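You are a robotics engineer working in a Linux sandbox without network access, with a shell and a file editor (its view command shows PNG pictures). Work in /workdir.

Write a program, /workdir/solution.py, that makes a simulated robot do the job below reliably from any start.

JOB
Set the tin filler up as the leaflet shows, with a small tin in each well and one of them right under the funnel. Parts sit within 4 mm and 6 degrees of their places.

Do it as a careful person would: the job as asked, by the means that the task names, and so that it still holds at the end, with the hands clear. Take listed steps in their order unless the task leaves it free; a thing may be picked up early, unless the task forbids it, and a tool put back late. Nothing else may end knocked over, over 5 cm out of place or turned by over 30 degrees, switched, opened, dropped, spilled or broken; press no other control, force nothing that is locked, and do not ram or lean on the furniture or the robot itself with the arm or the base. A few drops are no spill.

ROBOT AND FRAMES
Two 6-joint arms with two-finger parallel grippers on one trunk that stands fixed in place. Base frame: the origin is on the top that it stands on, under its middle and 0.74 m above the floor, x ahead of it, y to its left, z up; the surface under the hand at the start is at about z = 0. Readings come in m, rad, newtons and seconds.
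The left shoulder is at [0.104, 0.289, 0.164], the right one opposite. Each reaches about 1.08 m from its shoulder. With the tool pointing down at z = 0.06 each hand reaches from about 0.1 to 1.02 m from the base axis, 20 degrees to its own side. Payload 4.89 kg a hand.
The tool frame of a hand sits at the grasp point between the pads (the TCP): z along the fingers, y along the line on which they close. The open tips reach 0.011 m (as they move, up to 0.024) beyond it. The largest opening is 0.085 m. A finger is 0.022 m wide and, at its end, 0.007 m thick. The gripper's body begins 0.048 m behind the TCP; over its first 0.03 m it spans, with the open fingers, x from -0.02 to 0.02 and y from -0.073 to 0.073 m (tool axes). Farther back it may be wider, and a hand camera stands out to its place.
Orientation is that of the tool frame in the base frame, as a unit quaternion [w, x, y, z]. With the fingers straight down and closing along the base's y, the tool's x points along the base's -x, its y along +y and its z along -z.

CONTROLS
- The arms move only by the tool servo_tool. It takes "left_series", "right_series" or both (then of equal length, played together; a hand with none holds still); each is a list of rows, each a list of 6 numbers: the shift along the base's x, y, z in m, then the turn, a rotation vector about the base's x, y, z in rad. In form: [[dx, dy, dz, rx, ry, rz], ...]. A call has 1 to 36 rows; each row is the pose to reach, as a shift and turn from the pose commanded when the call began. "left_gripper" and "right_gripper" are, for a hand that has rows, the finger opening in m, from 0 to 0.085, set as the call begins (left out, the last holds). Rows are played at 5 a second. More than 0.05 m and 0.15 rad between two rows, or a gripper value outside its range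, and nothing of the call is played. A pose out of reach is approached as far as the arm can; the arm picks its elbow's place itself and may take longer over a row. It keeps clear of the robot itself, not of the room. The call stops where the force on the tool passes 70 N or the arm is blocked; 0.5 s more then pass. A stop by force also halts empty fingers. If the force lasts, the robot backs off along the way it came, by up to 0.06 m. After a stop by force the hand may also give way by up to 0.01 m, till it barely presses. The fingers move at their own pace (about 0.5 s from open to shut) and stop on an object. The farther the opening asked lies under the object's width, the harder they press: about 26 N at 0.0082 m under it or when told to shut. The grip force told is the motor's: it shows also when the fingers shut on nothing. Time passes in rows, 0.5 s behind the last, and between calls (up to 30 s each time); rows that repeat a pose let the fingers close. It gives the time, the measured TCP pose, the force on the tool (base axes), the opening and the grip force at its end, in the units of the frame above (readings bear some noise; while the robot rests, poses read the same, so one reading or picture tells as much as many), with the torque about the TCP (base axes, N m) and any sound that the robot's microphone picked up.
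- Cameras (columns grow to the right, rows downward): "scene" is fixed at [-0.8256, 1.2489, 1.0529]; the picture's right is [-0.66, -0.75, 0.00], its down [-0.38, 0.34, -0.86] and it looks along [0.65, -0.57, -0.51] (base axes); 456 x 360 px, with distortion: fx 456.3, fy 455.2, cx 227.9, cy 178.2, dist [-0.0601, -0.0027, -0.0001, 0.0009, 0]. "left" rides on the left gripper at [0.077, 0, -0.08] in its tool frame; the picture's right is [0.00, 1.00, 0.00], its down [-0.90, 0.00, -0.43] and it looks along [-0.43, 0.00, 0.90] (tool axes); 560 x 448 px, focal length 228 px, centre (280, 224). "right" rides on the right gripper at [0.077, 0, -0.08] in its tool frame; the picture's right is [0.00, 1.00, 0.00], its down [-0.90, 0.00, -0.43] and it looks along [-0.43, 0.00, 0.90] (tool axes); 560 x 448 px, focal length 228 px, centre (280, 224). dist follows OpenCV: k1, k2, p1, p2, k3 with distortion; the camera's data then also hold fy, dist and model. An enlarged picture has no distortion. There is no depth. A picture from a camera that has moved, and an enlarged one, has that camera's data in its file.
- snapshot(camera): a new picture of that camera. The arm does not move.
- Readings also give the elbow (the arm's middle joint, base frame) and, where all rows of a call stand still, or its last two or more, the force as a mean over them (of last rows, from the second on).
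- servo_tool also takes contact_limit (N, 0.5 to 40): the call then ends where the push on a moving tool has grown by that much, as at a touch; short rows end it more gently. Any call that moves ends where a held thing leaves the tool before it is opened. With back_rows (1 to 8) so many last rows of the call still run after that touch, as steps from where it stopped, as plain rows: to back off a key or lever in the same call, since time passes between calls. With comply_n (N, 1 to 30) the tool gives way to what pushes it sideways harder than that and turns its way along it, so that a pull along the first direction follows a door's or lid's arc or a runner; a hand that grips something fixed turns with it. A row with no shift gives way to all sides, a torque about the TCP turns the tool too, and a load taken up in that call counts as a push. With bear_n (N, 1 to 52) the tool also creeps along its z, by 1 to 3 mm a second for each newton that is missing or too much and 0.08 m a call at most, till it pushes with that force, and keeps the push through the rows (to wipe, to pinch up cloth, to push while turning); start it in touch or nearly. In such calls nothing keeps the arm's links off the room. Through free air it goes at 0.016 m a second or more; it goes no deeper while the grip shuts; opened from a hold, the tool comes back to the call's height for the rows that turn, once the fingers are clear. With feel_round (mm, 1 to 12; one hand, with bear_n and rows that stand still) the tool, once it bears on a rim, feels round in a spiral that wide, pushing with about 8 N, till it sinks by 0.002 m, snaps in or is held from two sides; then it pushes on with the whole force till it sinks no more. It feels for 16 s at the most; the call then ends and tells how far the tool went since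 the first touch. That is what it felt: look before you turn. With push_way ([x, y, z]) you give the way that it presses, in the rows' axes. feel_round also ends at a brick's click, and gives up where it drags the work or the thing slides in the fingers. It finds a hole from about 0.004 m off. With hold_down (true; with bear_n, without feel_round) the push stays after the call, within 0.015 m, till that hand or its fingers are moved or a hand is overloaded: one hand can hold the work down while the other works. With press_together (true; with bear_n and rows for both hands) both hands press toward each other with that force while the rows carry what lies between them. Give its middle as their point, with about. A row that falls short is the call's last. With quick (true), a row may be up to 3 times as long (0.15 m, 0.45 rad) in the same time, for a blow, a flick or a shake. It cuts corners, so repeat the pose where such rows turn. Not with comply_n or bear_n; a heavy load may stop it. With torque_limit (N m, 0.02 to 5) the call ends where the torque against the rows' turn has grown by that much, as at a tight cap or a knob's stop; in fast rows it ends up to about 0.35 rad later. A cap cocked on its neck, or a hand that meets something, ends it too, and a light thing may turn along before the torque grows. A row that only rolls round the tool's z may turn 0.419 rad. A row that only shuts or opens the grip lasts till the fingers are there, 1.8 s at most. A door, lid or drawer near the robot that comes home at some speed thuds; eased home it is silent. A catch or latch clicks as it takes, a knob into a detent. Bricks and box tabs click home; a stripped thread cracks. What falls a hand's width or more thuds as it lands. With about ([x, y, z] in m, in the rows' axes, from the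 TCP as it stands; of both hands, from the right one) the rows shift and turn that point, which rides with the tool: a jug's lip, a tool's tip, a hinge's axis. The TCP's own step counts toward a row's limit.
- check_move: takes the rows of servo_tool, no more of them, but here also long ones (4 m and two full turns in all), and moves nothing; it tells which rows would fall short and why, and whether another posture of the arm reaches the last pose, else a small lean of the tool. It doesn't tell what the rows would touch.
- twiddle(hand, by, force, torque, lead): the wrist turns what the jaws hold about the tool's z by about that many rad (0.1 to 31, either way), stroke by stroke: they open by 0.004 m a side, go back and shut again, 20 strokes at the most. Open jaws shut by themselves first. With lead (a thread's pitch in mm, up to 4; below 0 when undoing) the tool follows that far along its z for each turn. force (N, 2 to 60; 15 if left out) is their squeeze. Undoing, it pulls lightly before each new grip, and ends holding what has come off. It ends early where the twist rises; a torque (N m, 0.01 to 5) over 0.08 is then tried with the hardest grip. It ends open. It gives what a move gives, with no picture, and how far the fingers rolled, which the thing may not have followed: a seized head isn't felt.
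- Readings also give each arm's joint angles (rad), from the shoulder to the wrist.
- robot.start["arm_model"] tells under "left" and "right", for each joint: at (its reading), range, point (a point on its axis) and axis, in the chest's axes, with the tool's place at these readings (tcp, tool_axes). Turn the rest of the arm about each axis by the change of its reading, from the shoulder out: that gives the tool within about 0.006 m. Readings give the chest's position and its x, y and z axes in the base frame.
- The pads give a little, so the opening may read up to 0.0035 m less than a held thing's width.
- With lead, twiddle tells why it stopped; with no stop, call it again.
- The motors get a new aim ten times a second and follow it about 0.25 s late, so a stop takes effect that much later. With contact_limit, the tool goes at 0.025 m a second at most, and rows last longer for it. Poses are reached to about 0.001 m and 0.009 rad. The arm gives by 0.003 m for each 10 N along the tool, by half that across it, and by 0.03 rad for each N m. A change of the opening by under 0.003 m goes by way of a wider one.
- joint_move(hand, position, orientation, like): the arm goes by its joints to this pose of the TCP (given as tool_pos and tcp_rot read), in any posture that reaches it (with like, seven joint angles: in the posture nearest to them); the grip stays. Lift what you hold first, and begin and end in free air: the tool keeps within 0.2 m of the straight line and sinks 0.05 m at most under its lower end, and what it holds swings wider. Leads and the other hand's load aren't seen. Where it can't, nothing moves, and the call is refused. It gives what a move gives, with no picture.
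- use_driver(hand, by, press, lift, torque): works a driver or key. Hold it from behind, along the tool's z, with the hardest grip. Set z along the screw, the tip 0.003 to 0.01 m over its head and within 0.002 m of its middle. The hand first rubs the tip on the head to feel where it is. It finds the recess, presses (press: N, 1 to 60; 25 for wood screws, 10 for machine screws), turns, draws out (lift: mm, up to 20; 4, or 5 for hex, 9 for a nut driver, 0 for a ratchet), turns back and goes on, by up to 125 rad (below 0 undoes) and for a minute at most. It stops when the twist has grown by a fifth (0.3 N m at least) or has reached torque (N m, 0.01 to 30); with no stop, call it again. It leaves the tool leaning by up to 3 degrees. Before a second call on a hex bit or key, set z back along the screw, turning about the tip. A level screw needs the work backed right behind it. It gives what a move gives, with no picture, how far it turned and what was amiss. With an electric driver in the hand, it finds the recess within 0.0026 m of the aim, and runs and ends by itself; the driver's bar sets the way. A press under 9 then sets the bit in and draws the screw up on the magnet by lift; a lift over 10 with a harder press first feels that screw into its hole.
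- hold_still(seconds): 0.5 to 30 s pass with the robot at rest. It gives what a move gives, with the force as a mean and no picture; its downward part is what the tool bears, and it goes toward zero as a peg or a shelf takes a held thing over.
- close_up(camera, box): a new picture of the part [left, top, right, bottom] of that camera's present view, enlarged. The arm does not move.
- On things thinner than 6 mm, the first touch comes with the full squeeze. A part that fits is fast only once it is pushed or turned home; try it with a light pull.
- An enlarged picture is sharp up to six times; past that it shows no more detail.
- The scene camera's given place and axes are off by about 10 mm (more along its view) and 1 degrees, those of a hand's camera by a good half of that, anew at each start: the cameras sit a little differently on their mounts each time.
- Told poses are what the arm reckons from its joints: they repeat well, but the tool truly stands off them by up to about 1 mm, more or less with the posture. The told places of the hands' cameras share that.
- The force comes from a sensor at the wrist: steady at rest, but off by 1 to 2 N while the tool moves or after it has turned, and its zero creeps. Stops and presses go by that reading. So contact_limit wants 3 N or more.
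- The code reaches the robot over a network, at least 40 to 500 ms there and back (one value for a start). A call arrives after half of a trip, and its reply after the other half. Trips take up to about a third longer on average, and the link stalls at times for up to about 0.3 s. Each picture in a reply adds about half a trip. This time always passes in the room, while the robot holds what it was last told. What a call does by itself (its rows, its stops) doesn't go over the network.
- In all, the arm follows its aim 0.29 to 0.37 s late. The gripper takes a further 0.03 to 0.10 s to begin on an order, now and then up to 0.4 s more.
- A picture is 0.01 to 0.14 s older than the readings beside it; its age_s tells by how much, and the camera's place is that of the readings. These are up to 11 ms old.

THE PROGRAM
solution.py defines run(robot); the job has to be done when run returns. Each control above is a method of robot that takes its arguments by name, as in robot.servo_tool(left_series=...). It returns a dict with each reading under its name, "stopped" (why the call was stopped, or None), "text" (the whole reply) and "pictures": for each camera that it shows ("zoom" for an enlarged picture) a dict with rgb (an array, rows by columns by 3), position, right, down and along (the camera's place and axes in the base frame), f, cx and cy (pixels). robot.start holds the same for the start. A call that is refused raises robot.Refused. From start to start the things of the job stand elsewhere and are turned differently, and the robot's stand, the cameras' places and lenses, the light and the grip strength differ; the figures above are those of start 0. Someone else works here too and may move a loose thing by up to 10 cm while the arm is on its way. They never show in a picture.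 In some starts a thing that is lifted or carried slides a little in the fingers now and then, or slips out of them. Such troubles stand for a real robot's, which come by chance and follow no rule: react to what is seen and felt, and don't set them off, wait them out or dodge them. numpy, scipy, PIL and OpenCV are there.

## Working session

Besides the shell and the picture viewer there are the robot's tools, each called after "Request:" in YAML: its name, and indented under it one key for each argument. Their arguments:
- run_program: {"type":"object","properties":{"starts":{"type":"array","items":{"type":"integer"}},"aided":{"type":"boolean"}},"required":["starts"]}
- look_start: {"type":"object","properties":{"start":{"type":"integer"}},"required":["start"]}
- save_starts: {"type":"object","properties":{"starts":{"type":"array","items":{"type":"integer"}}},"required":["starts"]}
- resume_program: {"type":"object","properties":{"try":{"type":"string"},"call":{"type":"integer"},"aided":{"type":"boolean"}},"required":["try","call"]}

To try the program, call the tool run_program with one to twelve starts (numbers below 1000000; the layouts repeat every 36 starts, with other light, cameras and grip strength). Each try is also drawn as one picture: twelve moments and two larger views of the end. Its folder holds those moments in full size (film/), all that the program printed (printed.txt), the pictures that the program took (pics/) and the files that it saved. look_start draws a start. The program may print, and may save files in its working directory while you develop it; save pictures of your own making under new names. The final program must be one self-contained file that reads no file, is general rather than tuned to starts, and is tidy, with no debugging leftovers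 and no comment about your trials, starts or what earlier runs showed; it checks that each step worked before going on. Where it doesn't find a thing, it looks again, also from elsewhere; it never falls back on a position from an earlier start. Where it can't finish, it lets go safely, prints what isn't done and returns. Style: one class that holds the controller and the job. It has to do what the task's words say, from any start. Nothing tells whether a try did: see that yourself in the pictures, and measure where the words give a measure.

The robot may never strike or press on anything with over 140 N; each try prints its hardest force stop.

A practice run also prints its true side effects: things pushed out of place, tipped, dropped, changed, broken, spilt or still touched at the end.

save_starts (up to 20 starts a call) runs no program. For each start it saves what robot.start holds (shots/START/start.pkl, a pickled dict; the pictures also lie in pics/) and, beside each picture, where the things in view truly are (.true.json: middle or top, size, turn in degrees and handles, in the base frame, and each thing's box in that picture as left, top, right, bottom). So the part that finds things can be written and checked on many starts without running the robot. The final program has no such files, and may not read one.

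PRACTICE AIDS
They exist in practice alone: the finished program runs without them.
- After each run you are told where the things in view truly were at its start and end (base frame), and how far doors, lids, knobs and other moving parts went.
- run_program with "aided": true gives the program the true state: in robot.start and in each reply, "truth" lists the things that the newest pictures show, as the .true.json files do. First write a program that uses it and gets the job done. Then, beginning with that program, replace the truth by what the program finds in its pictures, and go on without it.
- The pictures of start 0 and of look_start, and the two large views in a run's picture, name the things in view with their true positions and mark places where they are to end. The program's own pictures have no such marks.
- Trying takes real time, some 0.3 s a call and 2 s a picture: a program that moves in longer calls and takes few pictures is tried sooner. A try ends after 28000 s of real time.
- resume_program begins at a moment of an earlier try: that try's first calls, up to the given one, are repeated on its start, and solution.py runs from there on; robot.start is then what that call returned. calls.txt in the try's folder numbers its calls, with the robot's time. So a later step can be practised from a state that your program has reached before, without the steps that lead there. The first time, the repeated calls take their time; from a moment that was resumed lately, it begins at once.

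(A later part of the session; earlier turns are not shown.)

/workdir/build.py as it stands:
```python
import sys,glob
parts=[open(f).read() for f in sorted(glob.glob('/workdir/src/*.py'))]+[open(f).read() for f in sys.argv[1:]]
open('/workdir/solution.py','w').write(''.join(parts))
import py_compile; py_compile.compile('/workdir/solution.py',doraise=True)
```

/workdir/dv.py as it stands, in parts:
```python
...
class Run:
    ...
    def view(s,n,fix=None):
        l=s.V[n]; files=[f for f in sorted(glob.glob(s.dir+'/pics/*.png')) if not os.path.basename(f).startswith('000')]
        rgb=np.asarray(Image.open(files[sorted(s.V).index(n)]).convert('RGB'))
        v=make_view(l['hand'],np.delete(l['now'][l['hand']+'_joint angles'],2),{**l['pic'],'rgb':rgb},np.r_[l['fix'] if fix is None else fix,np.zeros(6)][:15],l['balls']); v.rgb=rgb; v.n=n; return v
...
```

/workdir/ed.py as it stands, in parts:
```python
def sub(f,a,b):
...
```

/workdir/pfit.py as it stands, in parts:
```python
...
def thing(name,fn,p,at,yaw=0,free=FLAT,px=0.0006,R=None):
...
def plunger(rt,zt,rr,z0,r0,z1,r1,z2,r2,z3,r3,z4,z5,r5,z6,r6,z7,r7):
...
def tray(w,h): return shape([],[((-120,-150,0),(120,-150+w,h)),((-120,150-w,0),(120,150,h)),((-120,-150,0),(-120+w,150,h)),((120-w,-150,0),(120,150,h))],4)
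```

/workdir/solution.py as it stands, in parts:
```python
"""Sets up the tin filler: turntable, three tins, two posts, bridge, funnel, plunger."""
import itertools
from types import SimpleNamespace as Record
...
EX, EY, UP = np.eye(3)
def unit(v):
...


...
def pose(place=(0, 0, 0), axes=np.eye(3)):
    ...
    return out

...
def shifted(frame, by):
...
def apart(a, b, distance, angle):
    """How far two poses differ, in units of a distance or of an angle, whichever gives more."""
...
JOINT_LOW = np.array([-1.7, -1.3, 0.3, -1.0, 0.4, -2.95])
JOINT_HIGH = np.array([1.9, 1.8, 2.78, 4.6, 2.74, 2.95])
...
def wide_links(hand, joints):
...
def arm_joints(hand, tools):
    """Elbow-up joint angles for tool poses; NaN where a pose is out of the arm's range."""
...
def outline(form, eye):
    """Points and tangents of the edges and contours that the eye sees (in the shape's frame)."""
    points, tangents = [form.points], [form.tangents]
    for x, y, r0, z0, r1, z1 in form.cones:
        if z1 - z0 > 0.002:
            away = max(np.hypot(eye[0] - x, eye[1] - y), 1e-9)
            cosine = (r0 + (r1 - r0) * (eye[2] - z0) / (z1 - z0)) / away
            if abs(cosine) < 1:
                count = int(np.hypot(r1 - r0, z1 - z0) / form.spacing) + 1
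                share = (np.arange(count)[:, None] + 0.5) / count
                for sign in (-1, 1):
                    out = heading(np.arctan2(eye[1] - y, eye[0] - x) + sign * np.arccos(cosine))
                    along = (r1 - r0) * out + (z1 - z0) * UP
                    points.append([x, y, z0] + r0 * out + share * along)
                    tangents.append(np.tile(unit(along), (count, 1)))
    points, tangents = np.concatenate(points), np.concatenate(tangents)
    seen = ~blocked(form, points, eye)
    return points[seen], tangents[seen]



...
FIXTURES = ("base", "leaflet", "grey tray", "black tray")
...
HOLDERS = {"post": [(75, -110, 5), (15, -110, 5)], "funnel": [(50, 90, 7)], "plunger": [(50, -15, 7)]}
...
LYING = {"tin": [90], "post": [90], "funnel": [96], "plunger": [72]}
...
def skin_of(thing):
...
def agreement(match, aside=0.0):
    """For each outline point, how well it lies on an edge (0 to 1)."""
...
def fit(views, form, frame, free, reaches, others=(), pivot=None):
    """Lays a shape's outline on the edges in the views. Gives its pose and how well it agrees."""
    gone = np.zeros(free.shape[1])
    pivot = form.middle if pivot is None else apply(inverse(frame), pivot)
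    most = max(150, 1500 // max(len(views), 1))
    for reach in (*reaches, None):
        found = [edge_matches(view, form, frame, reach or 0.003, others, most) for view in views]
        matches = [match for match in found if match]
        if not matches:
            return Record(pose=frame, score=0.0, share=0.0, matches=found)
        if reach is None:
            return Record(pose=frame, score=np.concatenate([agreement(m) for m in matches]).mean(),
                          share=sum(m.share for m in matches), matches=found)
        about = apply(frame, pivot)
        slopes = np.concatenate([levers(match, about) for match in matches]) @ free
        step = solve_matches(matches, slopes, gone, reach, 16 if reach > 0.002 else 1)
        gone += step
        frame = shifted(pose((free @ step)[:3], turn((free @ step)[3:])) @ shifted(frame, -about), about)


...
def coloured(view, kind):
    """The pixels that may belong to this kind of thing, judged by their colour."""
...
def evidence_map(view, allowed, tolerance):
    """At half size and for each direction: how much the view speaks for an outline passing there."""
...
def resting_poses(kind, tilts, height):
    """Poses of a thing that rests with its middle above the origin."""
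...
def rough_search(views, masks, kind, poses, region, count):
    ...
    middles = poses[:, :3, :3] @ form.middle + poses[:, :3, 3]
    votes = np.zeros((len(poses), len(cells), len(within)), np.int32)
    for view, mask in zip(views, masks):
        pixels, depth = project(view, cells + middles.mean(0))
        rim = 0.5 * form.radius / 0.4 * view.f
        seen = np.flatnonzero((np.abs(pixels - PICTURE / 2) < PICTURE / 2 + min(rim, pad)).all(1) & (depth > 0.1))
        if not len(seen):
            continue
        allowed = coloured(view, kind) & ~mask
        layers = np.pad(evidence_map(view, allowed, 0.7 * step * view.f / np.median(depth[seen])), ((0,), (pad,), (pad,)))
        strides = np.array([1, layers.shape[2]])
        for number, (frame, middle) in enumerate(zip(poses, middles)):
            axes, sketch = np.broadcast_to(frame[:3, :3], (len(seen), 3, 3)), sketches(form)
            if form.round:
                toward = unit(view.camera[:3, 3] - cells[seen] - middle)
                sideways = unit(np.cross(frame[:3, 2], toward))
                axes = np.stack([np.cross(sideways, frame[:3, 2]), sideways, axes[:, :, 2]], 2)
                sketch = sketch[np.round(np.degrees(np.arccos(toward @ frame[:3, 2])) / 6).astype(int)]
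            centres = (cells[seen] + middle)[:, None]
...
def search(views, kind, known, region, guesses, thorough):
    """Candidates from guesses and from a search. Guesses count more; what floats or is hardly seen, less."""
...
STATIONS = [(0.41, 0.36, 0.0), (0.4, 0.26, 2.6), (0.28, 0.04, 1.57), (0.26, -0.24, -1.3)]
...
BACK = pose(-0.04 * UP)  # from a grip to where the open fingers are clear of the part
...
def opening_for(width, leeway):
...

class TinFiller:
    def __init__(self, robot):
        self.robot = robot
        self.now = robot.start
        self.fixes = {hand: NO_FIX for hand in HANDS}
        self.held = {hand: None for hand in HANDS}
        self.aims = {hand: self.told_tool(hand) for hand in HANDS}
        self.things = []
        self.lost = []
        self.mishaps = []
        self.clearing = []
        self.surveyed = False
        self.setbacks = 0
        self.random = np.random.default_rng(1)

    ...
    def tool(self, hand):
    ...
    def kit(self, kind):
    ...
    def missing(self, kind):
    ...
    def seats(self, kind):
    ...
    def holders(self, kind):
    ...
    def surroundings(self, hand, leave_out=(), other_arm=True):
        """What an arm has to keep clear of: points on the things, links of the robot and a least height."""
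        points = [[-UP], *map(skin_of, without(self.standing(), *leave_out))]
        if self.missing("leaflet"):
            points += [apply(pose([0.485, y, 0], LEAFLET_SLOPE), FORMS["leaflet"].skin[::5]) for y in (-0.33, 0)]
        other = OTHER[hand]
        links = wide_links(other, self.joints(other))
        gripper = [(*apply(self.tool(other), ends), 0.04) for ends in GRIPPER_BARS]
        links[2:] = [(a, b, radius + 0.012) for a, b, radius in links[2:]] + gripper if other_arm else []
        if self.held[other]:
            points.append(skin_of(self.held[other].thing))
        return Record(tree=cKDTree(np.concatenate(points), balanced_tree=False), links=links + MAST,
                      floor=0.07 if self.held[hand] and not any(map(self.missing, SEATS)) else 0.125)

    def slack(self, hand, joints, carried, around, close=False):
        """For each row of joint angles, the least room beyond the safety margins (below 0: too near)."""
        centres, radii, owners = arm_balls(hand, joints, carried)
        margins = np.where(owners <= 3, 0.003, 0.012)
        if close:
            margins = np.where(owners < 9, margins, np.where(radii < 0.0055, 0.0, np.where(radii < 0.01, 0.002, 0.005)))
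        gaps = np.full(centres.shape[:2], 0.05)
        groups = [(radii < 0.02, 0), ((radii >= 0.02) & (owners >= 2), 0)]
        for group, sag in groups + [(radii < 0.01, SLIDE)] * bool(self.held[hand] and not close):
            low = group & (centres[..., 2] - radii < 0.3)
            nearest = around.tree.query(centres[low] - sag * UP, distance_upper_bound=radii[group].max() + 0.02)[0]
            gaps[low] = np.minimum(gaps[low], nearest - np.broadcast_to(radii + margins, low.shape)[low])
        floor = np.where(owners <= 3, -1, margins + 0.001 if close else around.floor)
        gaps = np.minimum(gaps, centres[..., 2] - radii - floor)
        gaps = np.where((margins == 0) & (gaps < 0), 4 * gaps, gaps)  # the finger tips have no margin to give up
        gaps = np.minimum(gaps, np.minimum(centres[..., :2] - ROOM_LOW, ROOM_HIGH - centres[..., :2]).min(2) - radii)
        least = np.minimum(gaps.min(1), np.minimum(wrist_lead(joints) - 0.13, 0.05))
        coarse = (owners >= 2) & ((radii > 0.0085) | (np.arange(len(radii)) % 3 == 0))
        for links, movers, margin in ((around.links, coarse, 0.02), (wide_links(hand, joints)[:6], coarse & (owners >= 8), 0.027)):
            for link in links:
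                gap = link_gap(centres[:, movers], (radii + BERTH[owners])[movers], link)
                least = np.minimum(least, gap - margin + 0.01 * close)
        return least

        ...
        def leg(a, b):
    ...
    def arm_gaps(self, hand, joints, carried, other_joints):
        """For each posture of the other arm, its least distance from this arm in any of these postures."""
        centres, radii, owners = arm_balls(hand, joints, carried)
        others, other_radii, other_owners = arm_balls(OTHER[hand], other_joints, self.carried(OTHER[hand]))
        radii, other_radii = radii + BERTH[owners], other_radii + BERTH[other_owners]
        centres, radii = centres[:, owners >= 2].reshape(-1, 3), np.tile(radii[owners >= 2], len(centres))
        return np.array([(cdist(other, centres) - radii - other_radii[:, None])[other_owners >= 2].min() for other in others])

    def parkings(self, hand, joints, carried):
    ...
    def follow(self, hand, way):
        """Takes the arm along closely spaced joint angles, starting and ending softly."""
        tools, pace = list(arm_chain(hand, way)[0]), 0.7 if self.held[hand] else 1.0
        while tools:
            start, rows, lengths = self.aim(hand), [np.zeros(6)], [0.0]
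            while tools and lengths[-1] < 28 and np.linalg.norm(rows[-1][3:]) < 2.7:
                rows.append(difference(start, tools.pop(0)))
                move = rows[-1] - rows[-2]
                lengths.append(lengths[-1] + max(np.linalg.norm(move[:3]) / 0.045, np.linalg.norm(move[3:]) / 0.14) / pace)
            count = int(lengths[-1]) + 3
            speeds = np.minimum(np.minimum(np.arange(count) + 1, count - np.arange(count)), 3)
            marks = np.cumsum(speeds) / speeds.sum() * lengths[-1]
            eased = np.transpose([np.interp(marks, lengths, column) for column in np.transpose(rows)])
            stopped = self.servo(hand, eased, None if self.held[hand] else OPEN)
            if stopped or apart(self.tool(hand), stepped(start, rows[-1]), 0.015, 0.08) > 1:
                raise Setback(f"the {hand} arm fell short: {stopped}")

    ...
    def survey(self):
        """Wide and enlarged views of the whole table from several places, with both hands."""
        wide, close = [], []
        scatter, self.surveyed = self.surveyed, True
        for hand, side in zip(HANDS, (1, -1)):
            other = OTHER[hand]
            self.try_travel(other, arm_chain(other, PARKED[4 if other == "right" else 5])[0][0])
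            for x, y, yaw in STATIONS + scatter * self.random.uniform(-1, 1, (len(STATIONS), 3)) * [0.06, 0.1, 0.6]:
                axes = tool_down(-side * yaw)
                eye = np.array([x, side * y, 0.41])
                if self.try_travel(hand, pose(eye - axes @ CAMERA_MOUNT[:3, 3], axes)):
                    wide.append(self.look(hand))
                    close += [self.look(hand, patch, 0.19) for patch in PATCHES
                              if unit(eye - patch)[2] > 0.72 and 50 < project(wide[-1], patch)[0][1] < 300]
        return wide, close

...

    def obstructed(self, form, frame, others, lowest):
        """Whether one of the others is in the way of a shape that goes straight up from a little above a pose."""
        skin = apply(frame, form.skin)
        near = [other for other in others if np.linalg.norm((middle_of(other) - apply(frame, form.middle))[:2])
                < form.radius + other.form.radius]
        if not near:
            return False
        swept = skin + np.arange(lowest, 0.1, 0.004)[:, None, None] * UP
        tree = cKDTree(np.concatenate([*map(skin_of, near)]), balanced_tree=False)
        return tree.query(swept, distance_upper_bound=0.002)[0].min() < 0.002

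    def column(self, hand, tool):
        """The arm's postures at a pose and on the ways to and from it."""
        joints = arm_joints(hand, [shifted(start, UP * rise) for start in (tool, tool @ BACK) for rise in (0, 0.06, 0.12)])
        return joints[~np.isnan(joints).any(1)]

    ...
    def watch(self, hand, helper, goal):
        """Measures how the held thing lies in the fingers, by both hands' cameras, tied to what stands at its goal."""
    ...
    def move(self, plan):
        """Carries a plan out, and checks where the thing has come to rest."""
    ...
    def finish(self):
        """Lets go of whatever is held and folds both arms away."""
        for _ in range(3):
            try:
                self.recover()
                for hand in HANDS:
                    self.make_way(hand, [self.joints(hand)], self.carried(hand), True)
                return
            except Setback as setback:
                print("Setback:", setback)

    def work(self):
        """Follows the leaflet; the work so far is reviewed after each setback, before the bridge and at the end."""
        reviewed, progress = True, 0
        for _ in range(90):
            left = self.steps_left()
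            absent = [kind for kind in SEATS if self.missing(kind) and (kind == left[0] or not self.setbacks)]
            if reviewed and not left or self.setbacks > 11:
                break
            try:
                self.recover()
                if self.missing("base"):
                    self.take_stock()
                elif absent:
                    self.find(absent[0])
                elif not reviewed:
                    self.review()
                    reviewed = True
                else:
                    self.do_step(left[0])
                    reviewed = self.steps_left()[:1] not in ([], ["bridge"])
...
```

View /workdir/runs/023_start110/film.png

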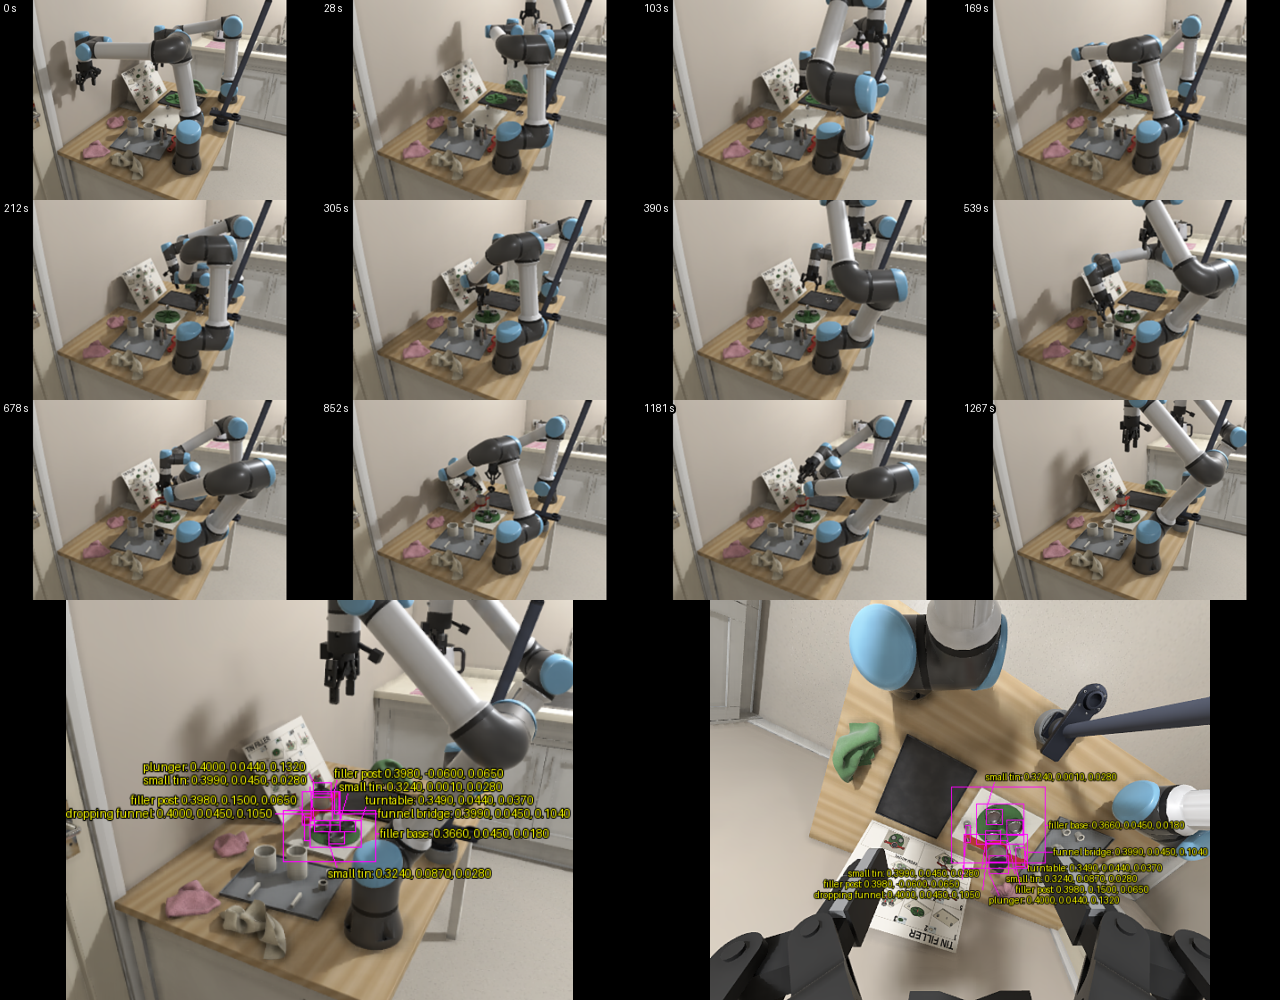

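```bash
cd /workdir && cp -r src src_bak_023 && grep -h -E "identify (leaflet|grey tray|black tray) \[\]" runs/0{1,2}*/trace.txt | sort | uniq -c | sort -rn | head; grep -l -E "identify (leaflet|grey tray|black tray) \[\]" runs/0{1,2}*/trace.txt; echo; awk 'length>120 {print FILENAME":"FNR": "length}' src/*.py | wc -l; awk 'length>120 {print FILENAME":"FNR": "$0}' src/*.py; python3 -m pyflakes --version; python3 -m pycodestyle --version; cat ed.py
```

```text
22
src/a_arm.py:95: BERTH = np.array([0.018, 0.006, 0.008, 0.03, 0.03, 0, 0, 0, 0, 0])  # the extra room that the robot itself leaves round its links
src/d_vision.py:129:     offset = np.arange(1 - span, span) + np.clip((after - before) / np.maximum(4 * at - 2 * before - 2 * after, 1e-9), -1, 1)
src/e_search.py:74:         np.maximum.at(layer, (pixels[near, 1] // 2, pixels[near, 0] // 2), weights[near] * np.minimum(1.8 - off[near], 1))
src/e_search.py:96:     cells = np.array(list(itertools.product(*(np.arange(a + 3 * step, b + 3 * step, 6 * step) for a, b in zip(*region)), [0])))
src/e_search.py:107:         layers = np.pad(evidence_map(view, allowed, 0.7 * step * view.f / np.median(depth[seen])), ((0,), (pad,), (pad,)))
src/e_search.py:123:             votes[number, seen] += layers.take(offsets[:, :, None] + places[:, None], mode="clip").sum(1, dtype=np.int16)
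src/e_search.py:194:         afloat = lowest < -0.008 or min(lowest, ground.query(skin_of(thing)[::3], distance_upper_bound=0.01)[0].min()) > 0.008
src/f_control.py:87:         return [tray.pose @ pose(np.divide(place, 1000)) for tray in self.kit("grey tray") for place in HOLDERS.get(kind, [])]
src/f_control.py:146:         for links, movers, margin in ((around.links, coarse, 0.02), (wide_links(hand, joints)[:6], coarse & (owners >= 8), 0.027)):
src/f_control.py:190:                 yield side, way, np.clip(way[-1] + (stop - way[-1]) * self.random.uniform(0.15, 1), JOINT_LOW, JOINT_HIGH)
src/f_control.py:196:                 for rest in sorted(trees[1 - side], key=lambda rest: len(leg(stop, rest[-1])) - 10 * min(len(rest), 2))[:3]:
src/f_control.py:207:         return np.array([(cdist(other, centres) - radii - other_radii[:, None])[other_owners >= 2].min() for other in others])
src/f_control.py:269:                 lengths.append(lengths[-1] + max(np.linalg.norm(move[:3]) / 0.045, np.linalg.norm(move[3:]) / 0.14) / pace)
src/g_look.py:38:             if (gap > 0.05 or not len(busy)) and all(unit(eye - middle) @ unit(earlier - middle) < 0.95 for earlier in eyes):
src/g_look.py:102:         found = search(views, kind, self.things, region, self.holders(kind) + self.seats(kind) * bool(self.lost) + last, thorough)
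src/h_job.py:20:         joints = arm_joints(hand, [shifted(start, UP * rise) for start in (tool, tool @ BACK) for rise in (0, 0.06, 0.12)])
src/h_job.py:56:             failures = [sum(old.hand == hand and apart(take, old.take, 0.01, 0.2) < 1 for old in self.mishaps) for take in takes]
src/h_job.py:73:                     best = Record(cost=total[take, put], hand=hand, thing=thing, width=width, take=takes[take], put=puts[put],
src/h_job.py:81:         upright, lying = ([shifted(frame, spot) for spot in self.clearing for frame in resting_poses(thing.kind, tilts, 0)[::3]
src/h_job.py:155:         slides = [0] + [-far * up for far in (0.008, 0.016, 0.024, 0.032, 0.04) for up in (UP, tool[:3, :3] @ hold.source[2, :3])]
src/h_job.py:171:         """Takes the held thing high over its goal, and the other hand to where it can watch. Tells that hand, or None."""
src/h_job.py:321:         print("Not in place: " + ", ".join(left) if left else "The tin filler is set up." + " It is not checked." * (not reviewed))
def sub(f,a,b):
    f=f if '.' in f else [g for g in __import__('glob').glob('/workdir/src/'+f+'_*.py')][0]
    s=open(f).read(); assert s.count(a)==1,(f,s.count(a),a); open(f,'w').write(s.replace(a,b))
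def span(f,a,z,b):
    f=f if '.' in f else [g for g in __import__('glob').glob('/workdir/src/'+f+'_*.py')][0]
    s=open(f).read(); i=s.index(a); j=s.index(z,i+1); open(f,'w').write(s[:i]+b+s[j:])
python3.13: No module named pyflakes
python3.13: No module named pycodestyle
```

```bash
cd /workdir && cat > e1.py <<'EOF'
from ed import *
sub('a','''"""Sets up the tin filler: turntable, three tins, two posts, bridge, funnel, plunger."""
''','''"""Sets up the tin filler in the leaflet's order: turntable, three tins, two posts, bridge, funnel, plunger.

The hand cameras survey the table, and the parts are found by laying the outlines of their shapes on the
edges in the pictures. Each part is measured from nearby, gripped, steered over its place by sight, lowered
by touch and checked. A part that has moved or slipped is searched for and fetched again.
"""
''')
sub('a','''BERTH = np.array([0.018, 0.006, 0.008, 0.03, 0.03, 0, 0, 0, 0, 0])  # the extra room that the robot itself leaves round its links
''','''# Links are numbered from the foot to the hand; the robot itself leaves an extra berth round some of them.
SHOULDER_LINK, UPPER_LINK, FLANGE_LINK, HAND_LINK = 2, 3, 8, 9
BERTH = np.array([0.018, 0.006, 0.008, 0.03, 0.03, 0, 0, 0, 0, 0])
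''')
sub('b','''    return points[seen], tangents[seen]

''','''    return points[seen], tangents[seen]
''')
sub('d','''    offset = np.arange(1 - span, span) + np.clip((after - before) / np.maximum(4 * at - 2 * before - 2 * after, 1e-9), -1, 1)
''','''    subpixel = np.clip((after - before) / np.maximum(4 * at - 2 * before - 2 * after, 1e-9), -1, 1)
    offset = np.arange(1 - span, span) + subpixel
''')
sub('e','''        np.maximum.at(layer, (pixels[near, 1] // 2, pixels[near, 0] // 2), weights[near] * np.minimum(1.8 - off[near], 1))
''','''        columns, rows = pixels[near].T // 2
        np.maximum.at(layer, (rows, columns), weights[near] * np.minimum(1.8 - off[near], 1))
''')
sub('e','''    cells = np.array(list(itertools.product(*(np.arange(a + 3 * step, b + 3 * step, 6 * step) for a, b in zip(*region)), [0])))
''','''    ticks = [np.arange(low + 3 * step, high + 3 * step, 6 * step) for low, high in zip(*region)]
    cells = np.array(list(itertools.product(*ticks, [0])))
''')
sub('e','''        allowed = coloured(view, kind) & ~mask
        layers = np.pad(evidence_map(view, allowed, 0.7 * step * view.f / np.median(depth[seen])), ((0,), (pad,), (pad,)))
''','''        layers = evidence_map(view, coloured(view, kind) & ~mask, 0.7 * step * view.f / np.median(depth[seen]))
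        layers = np.pad(layers, ((0,), (pad,), (pad,)))
''')
sub('e','''            votes[number, seen] += layers.take(offsets[:, :, None] + places[:, None], mode="clip").sum(1, dtype=np.int16)
''','''            evidence = layers.take(offsets[:, :, None] + places[:, None], mode="clip")
            votes[number, seen] += evidence.sum(1, dtype=np.int16)
''')
sub('e','''        afloat = lowest < -0.008 or min(lowest, ground.query(skin_of(thing)[::3], distance_upper_bound=0.01)[0].min()) > 0.008
''','''        gap = ground.query(skin_of(thing)[::3], distance_upper_bound=0.01)[0].min()
        afloat = lowest < -0.008 or min(lowest, gap) > 0.008
''')
sub('f','''        return [tray.pose @ pose(np.divide(place, 1000)) for tray in self.kit("grey tray") for place in HOLDERS.get(kind, [])]
''','''        trays = self.kit("grey tray")
        return [tray.pose @ pose(np.divide(place, 1000)) for tray in trays for place in HOLDERS.get(kind, [])]
''')
sub('f','''        margins = np.where(owners <= 3, 0.003, 0.012)
        if close:
            margins = np.where(owners < 9, margins, np.where(radii < 0.0055, 0.0, np.where(radii < 0.01, 0.002, 0.005)))
''','''        margins = np.where(owners <= UPPER_LINK, 0.003, 0.012)
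        if close:
            margins = np.select([owners < HAND_LINK, radii < 0.0055, radii < 0.01], [margins, 0.0, 0.002], 0.005)
''')
sub('f','((radii >= 0.02) & (owners >= 2), 0)]','((radii >= 0.02) & (owners >= SHOULDER_LINK), 0)]')
sub('f','floor = np.where(owners <= 3, -1,','floor = np.where(owners <= UPPER_LINK, -1,')
sub('f','''        coarse = (owners >= 2) & ((radii > 0.0085) | (np.arange(len(radii)) % 3 == 0))
        for links, movers, margin in ((around.links, coarse, 0.02), (wide_links(hand, joints)[:6], coarse & (owners >= 8), 0.027)):
''','''        coarse = (owners >= SHOULDER_LINK) & ((radii > 0.0085) | (np.arange(len(radii)) % 3 == 0))
        own_arm, own_hand = wide_links(hand, joints)[:6], coarse & (owners >= FLANGE_LINK)
        for links, movers, margin in ((around.links, coarse, 0.02), (own_arm, own_hand, 0.027)):
''')
sub('f','''                yield side, way, np.clip(way[-1] + (stop - way[-1]) * self.random.uniform(0.15, 1), JOINT_LOW, JOINT_HIGH)
''','''                stop = way[-1] + (stop - way[-1]) * self.random.uniform(0.15, 1)
                yield side, way, np.clip(stop, JOINT_LOW, JOINT_HIGH)
''')
sub('f','''                for rest in sorted(trees[1 - side], key=lambda rest: len(leg(stop, rest[-1])) - 10 * min(len(rest), 2))[:3]:
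''','''                nearest = sorted(trees[1 - side], key=lambda rest: len(leg(stop, rest[-1])) - 10 * min(len(rest), 2))
                for rest in nearest[:3]:
''')
sub('f','''        radii, other_radii = radii + BERTH[owners], other_radii + BERTH[other_owners]
        centres, radii = centres[:, owners >= 2].reshape(-1, 3), np.tile(radii[owners >= 2], len(centres))
        return np.array([(cdist(other, centres) - radii - other_radii[:, None])[other_owners >= 2].min() for other in others])
''','''        moving, other_moving = owners >= SHOULDER_LINK, other_owners >= SHOULDER_LINK
        radii, other_radii = radii + BERTH[owners], (other_radii + BERTH[other_owners])[:, None]
        centres, radii = centres[:, moving].reshape(-1, 3), np.tile(radii[moving], len(centres))
        return np.array([(cdist(other, centres) - radii - other_radii)[other_moving].min() for other in others])
''')
sub('f','''                move = rows[-1] - rows[-2]
                lengths.append(lengths[-1] + max(np.linalg.norm(move[:3]) / 0.045, np.linalg.norm(move[3:]) / 0.14) / pace)
''','''                shift, spin = np.linalg.norm(np.reshape(rows[-1] - rows[-2], (2, 3)), axis=1)
                lengths.append(lengths[-1] + max(shift / 0.045, spin / 0.14) / pace)
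''')
sub('f','''        if self.missing("leaflet"):
''','''        if self.missing("leaflet"):  # it may stand anywhere along the far edge
''')
sub('f','''class TinFiller:
    def __init__(self, robot):
        self.robot = robot
        self.now = robot.start
''','''class TinFiller:
    """Controls the robot, keeps track of the kit and builds the tin filler."""

    def __init__(self, robot):
        self.robot = robot
        self.now = robot.start  # the latest readings
''')
sub('f','''        self.things = []
        self.lost = []
        self.mishaps = []
        self.clearing = []
        self.surveyed = False
        self.setbacks = 0
''','''        self.things = []  # what has been found
        self.lost = []  # things that have gone from where they were last seen
        self.mishaps = []  # plans that did not work
        self.clearing = []  # free spots where the turntable lay
        self.surveys = 0
        self.setbacks = 0  # since a part was last seated
''')
sub('g','''        scatter, self.surveyed = self.surveyed, True
''','''        scatter = np.array([0.06, 0.1, 0.6]) * (self.surveys > 0)
        self.surveys += 1
''')
sub('g','''STATIONS + scatter * self.random.uniform(-1, 1, (len(STATIONS), 3)) * [0.06, 0.1, 0.6]:''','''STATIONS + scatter * self.random.uniform(-1, 1, (len(STATIONS), 3)):''')
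sub('g','''from several places, with both hands."""''','''from several places, with both hands; other places each time."""''')
sub('g','''            if (gap > 0.05 or not len(busy)) and all(unit(eye - middle) @ unit(earlier - middle) < 0.95 for earlier in eyes):
''','''            fresh = all(unit(eye - middle) @ unit(earlier - middle) < 0.95 for earlier in eyes)
            if fresh and (gap > 0.05 or not len(busy)):
''')
sub('g','''        found = search(views, kind, self.things, region, self.holders(kind) + self.seats(kind) * bool(self.lost) + last, thorough)
''','''        guesses = self.holders(kind) + (self.seats(kind) if self.lost else []) + last
        found = search(views, kind, self.things, region, guesses, thorough)
''')
sub('h','''        joints = arm_joints(hand, [shifted(start, UP * rise) for start in (tool, tool @ BACK) for rise in (0, 0.06, 0.12)])
''','''        tools = [shifted(start, UP * rise) for start in (tool, tool @ BACK) for rise in (0, 0.06, 0.12)]
        joints = arm_joints(hand, tools)
''')
sub('h','''            failures = [sum(old.hand == hand and apart(take, old.take, 0.01, 0.2) < 1 for old in self.mishaps) for take in takes]
''','''            failures = [sum(old.hand == hand and apart(take, old.take, 0.01, 0.2) < 1 for old in self.mishaps)
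                        for take in takes]
''')
sub('h','''                    best = Record(cost=total[take, put], hand=hand, thing=thing, width=width, take=takes[take], put=puts[put],
                                  opening=opening_for(width, leeway), goal=goals[put // len(angles)], loaded=loaded)
''','''                    best = Record(cost=total[take, put], hand=hand, thing=thing, goal=goals[put // len(angles)],
                                  take=takes[take], put=puts[put], loaded=loaded,
                                  width=width, opening=opening_for(width, leeway))
''')
sub('h','''        upright, lying = ([shifted(frame, spot) for spot in self.clearing for frame in resting_poses(thing.kind, tilts, 0)[::3]
                           if frame[0, 2] < 0.1] for tilts in ([0], LYING.get(thing.kind, [])))
''','''        upright, lying = ([shifted(frame, spot) for spot in self.clearing
                           for frame in resting_poses(thing.kind, tilts, 0)[::3] if frame[0, 2] < 0.1]
                          for tilts in ([0], LYING.get(thing.kind, [])))
''')
sub('h','''        slides = [0] + [-far * up for far in (0.008, 0.016, 0.024, 0.032, 0.04) for up in (UP, tool[:3, :3] @ hold.source[2, :3])]
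        for pivoted, slide in itertools.product((0, 0.15, -0.15, 0.3, -0.3, 0.5, -0.5), slides):
''','''        downs = -UP, -tool[:3, :3] @ hold.source[2, :3]  # as the hand is now, and as it was when it took hold
        slides = [0] + [far * down for far in (0.008, 0.016, 0.024, 0.032, 0.04) for down in downs]
        for pivoted, slide in itertools.product((0, 0.15, -0.15, 0.3, -0.3, 0.5, -0.5, 0.7, -0.7), slides):
''')
sub('h','''"""Takes the held thing high over its goal, and the other hand to where it can watch. Tells that hand, or None."""''','''"""Takes the held thing high over its goal. Tells the other hand, if that has found a place to watch from."""''')
sub('h','''        print("Not in place: " + ", ".join(left) if left else "The tin filler is set up." + " It is not checked." * (not reviewed))
''','''        if left:
            print("Not in place:", ", ".join(left))
        else:
            print("The tin filler is set up." if reviewed else "All parts are placed, but the last check is not done.")
''')
sub('h','''                if self.missing("base"):
''','''                if self.missing("base") or self.surveys < 2 and any(map(self.missing, FIXTURES)):
''')
sub('h','''            except Setback as setback:
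                print("Setback:", setback)
                self.setbacks += 1
''','''            except (Setback, ValueError, self.robot.Refused) as setback:
                print("Setback:", setback)
                self.setbacks += 1
''')
EOF
python3 e1.py && python3 build.py && awk 'length>120 {print FNR": "$0}' solution.py; grep -n -B3 -A1 '^# -----' solution.py | head -90
cat > unused.py <<'EOF'
import ast,re,collections
s=open('solution.py').read(); t=ast.parse(s)
names=collections.Counter(n.id for n in ast.walk(t) if isinstance(n,ast.Name) and isinstance(n.ctx,ast.Load))
attrs=collections.Counter(n.attr for n in ast.walk(t) if isinstance(n,ast.Attribute) and isinstance(n.ctx,ast.Load))
for n in ast.walk(t):
    if isinstance(n,(ast.FunctionDef,ast.ClassDef)) and not names[n.name]+attrs[n.name]: print('unused def',n.name)
    if isinstance(n,ast.FunctionDef):
        loads={m.id for m in ast.walk(n) if isinstance(m,ast.Name) and isinstance(m.ctx,ast.Load)}
        st={m.id for m in ast.walk(n) if isinstance(m,ast.Name) and isinstance(m.ctx,ast.Store)}|{a.arg for a in n.args.args}
        if st-loads-{'_'}: print(n.name,'unused',st-loads-{'_'})
    if isinstance(n,ast.Call) and getattr(n.func,'id','')=='Record':
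        for k in n.keywords:
            if not attrs[k.arg]: print('unused field',k.arg)
for n in t.body:
    if isinstance(n,ast.Assign):
        for m in ast.walk(n.targets[0]):
            if isinstance(m,ast.Name) and not names[m.id]: print('unused const',m.id)
EOF
python3 unused.py
```

```text
13-from scipy.spatial.distance import cdist
14-from scipy.spatial.transform import Rotation
15-
16:# ---------------------------------------------------------------- poses (4 x 4 matrices)
17-
--
87-    return max(np.linalg.norm(step[:3]) / distance, np.linalg.norm(step[3:]) / angle)
88-
89-
90:# ---------------------------------------------------------------- the arms
91-
--
223-    return (np.linalg.norm(centres - a - share[..., None] * (b - a), axis=2) - radii).min(1) - link[2]
224-
225-
226:# ---------------------------------------------------------------- shapes and their outlines
227-
--
304-    return points[seen], tangents[seen]
305-
306-
307:# ---------------------------------------------------------------- the kit (shapes in mm)
308-
--
409-            tool = pose([x / 1000, 0, z / 1000], tool_down(0, lean)) @ pose(UP * (past - finger_tip(width / 1000)))
410-            yield tool, width / 1000
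411-
412:# ---------------------------------------------------------------- pictures and fitting
413-
--
625-        for view in views:
626-            set_fix(view, view.fix + spread * step[columns[HANDS.index(view.hand)]])
627-
628:# ---------------------------------------------------------------- searching
629-
--
842-    return None
843-
844-
845:# ---------------------------------------------------------------- the controller and the job
846-
unused def run
unused def __init__
obstructed unused {'self'}
column unused {'self'}
unused field score
unused field score
```

```bash
cd /workdir && cat > e2.py <<'EOF'
from ed import *
sub('d','''        if not matches:
            return Record(pose=frame, score=0.0, share=0.0, matches=found)
        if reach is None:
            return Record(pose=frame, score=np.concatenate([agreement(m) for m in matches]).mean(),
                          share=sum(m.share for m in matches), matches=found)
''','''        if reach is None or not matches:
            return Record(pose=frame, share=sum(match.share for match in matches), matches=found)
''')
sub('d','Gives its pose and how well it agrees.','Gives its pose, the matches and the share in sight.')
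sub('d','\n# ---------------------------------------------------------------- pictures','\n\n# ---------------------------------------------------------------- pictures')
sub('e','\n# ---------------------------------------------------------------- searching','\n\n# ---------------------------------------------------------------- searching')
sub('h','    def obstructed(self, form','    @staticmethod\n    def obstructed(form')
sub('h','    def column(self, hand','    @staticmethod\n    def column(hand')
EOF
python3 e2.py && python3 build.py && python3 unused.py && awk 'length>120 {print FNR": "$0}' solution.py; wc solution.py; grep -n '#' solution.py | grep -v -- '-----' | cut -c1-170; grep -n -i -E 'open\(|pickle|truth|print' solution.py
```

```text
unused def run
unused def __init__
 1708 11474 93703 solution.py
92:ARM_FOOT = np.array([0.06, -0.42, 0.164])  # the right arm; the left one is its mirror image
100:# Links are numbered from the foot to the hand; the robot itself leaves an extra berth round some of them.
339:# The leaflet's steps in their order, with each part's places on the base (the tins': on the turntable).
342:# How far above its place a part's close fit begins, how deep a tip goes in, and after which turn a part looks the same.
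346:# Where the grey tray keeps parts upright.
348:# The tilts at which parts lie steadily on their sides (degrees).
350:# Grips, the best first: x and z of the gripped spot, the width there, the room for the finger tips along
351:# and across the part's axis, and the angles between that axis and the fingers (degrees).
416:# A fix holds a camera's shift and turn on its mount, the shift of the whole arm and the offsets of its joints.
417:# Its spreads: of the mount alone, of all three, and of what the calibration leaves over at any one posture.
422:EDGE_UNIT = np.float32(5e-5)  # edge tensors are kept as integers, with the edge's strength as their trace
633:# How each thing may rest: usual and rare tilts, step and period of its turn (degrees), step of its place (m).
850:# Slopes (degrees) and distances from which a hand may look at something.
853:# How much of the safety margins may be given up, step by step, where a part is hard to get at.
855:BACK = pose(-0.04 * UP)  # from a grip to where the open fingers are clear of the part
856:SLIDE = 0.025  # room under a carried part, should it slide in the fingers
872:        self.now = robot.start  # the latest readings
876:        self.things = []  # what has been found
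877:        self.lost = []  # things that have gone from where they were last seen
878:        self.mishaps = []  # plans that did not work
879:        self.clearing = []  # free spots where the turntable lay
881:        self.setbacks = 0  # since a part was last seated
961:        if self.missing("leaflet"):  # it may stand anywhere along the far edge
986:        gaps = np.where((margins == 0) & (gaps < 0), 4 * gaps, gaps)  # the finger tips have no margin to give up
1502:            shift = (shift - ray * (ray @ shift)) * (1 - UP)  # one view tells little about the distance
1534:        downs = -UP, -tool[:3, :3] @ hold.source[2, :3]  # as the hand is now, and as it was when it took hold
1671:                print("Setback:", setback)
1694:                print("Setback:", setback)
1702:            print("Not in place:", ", ".join(left))
1704:            print("The tin filler is set up." if reviewed else "All parts are placed, but the last check is not done.")
```

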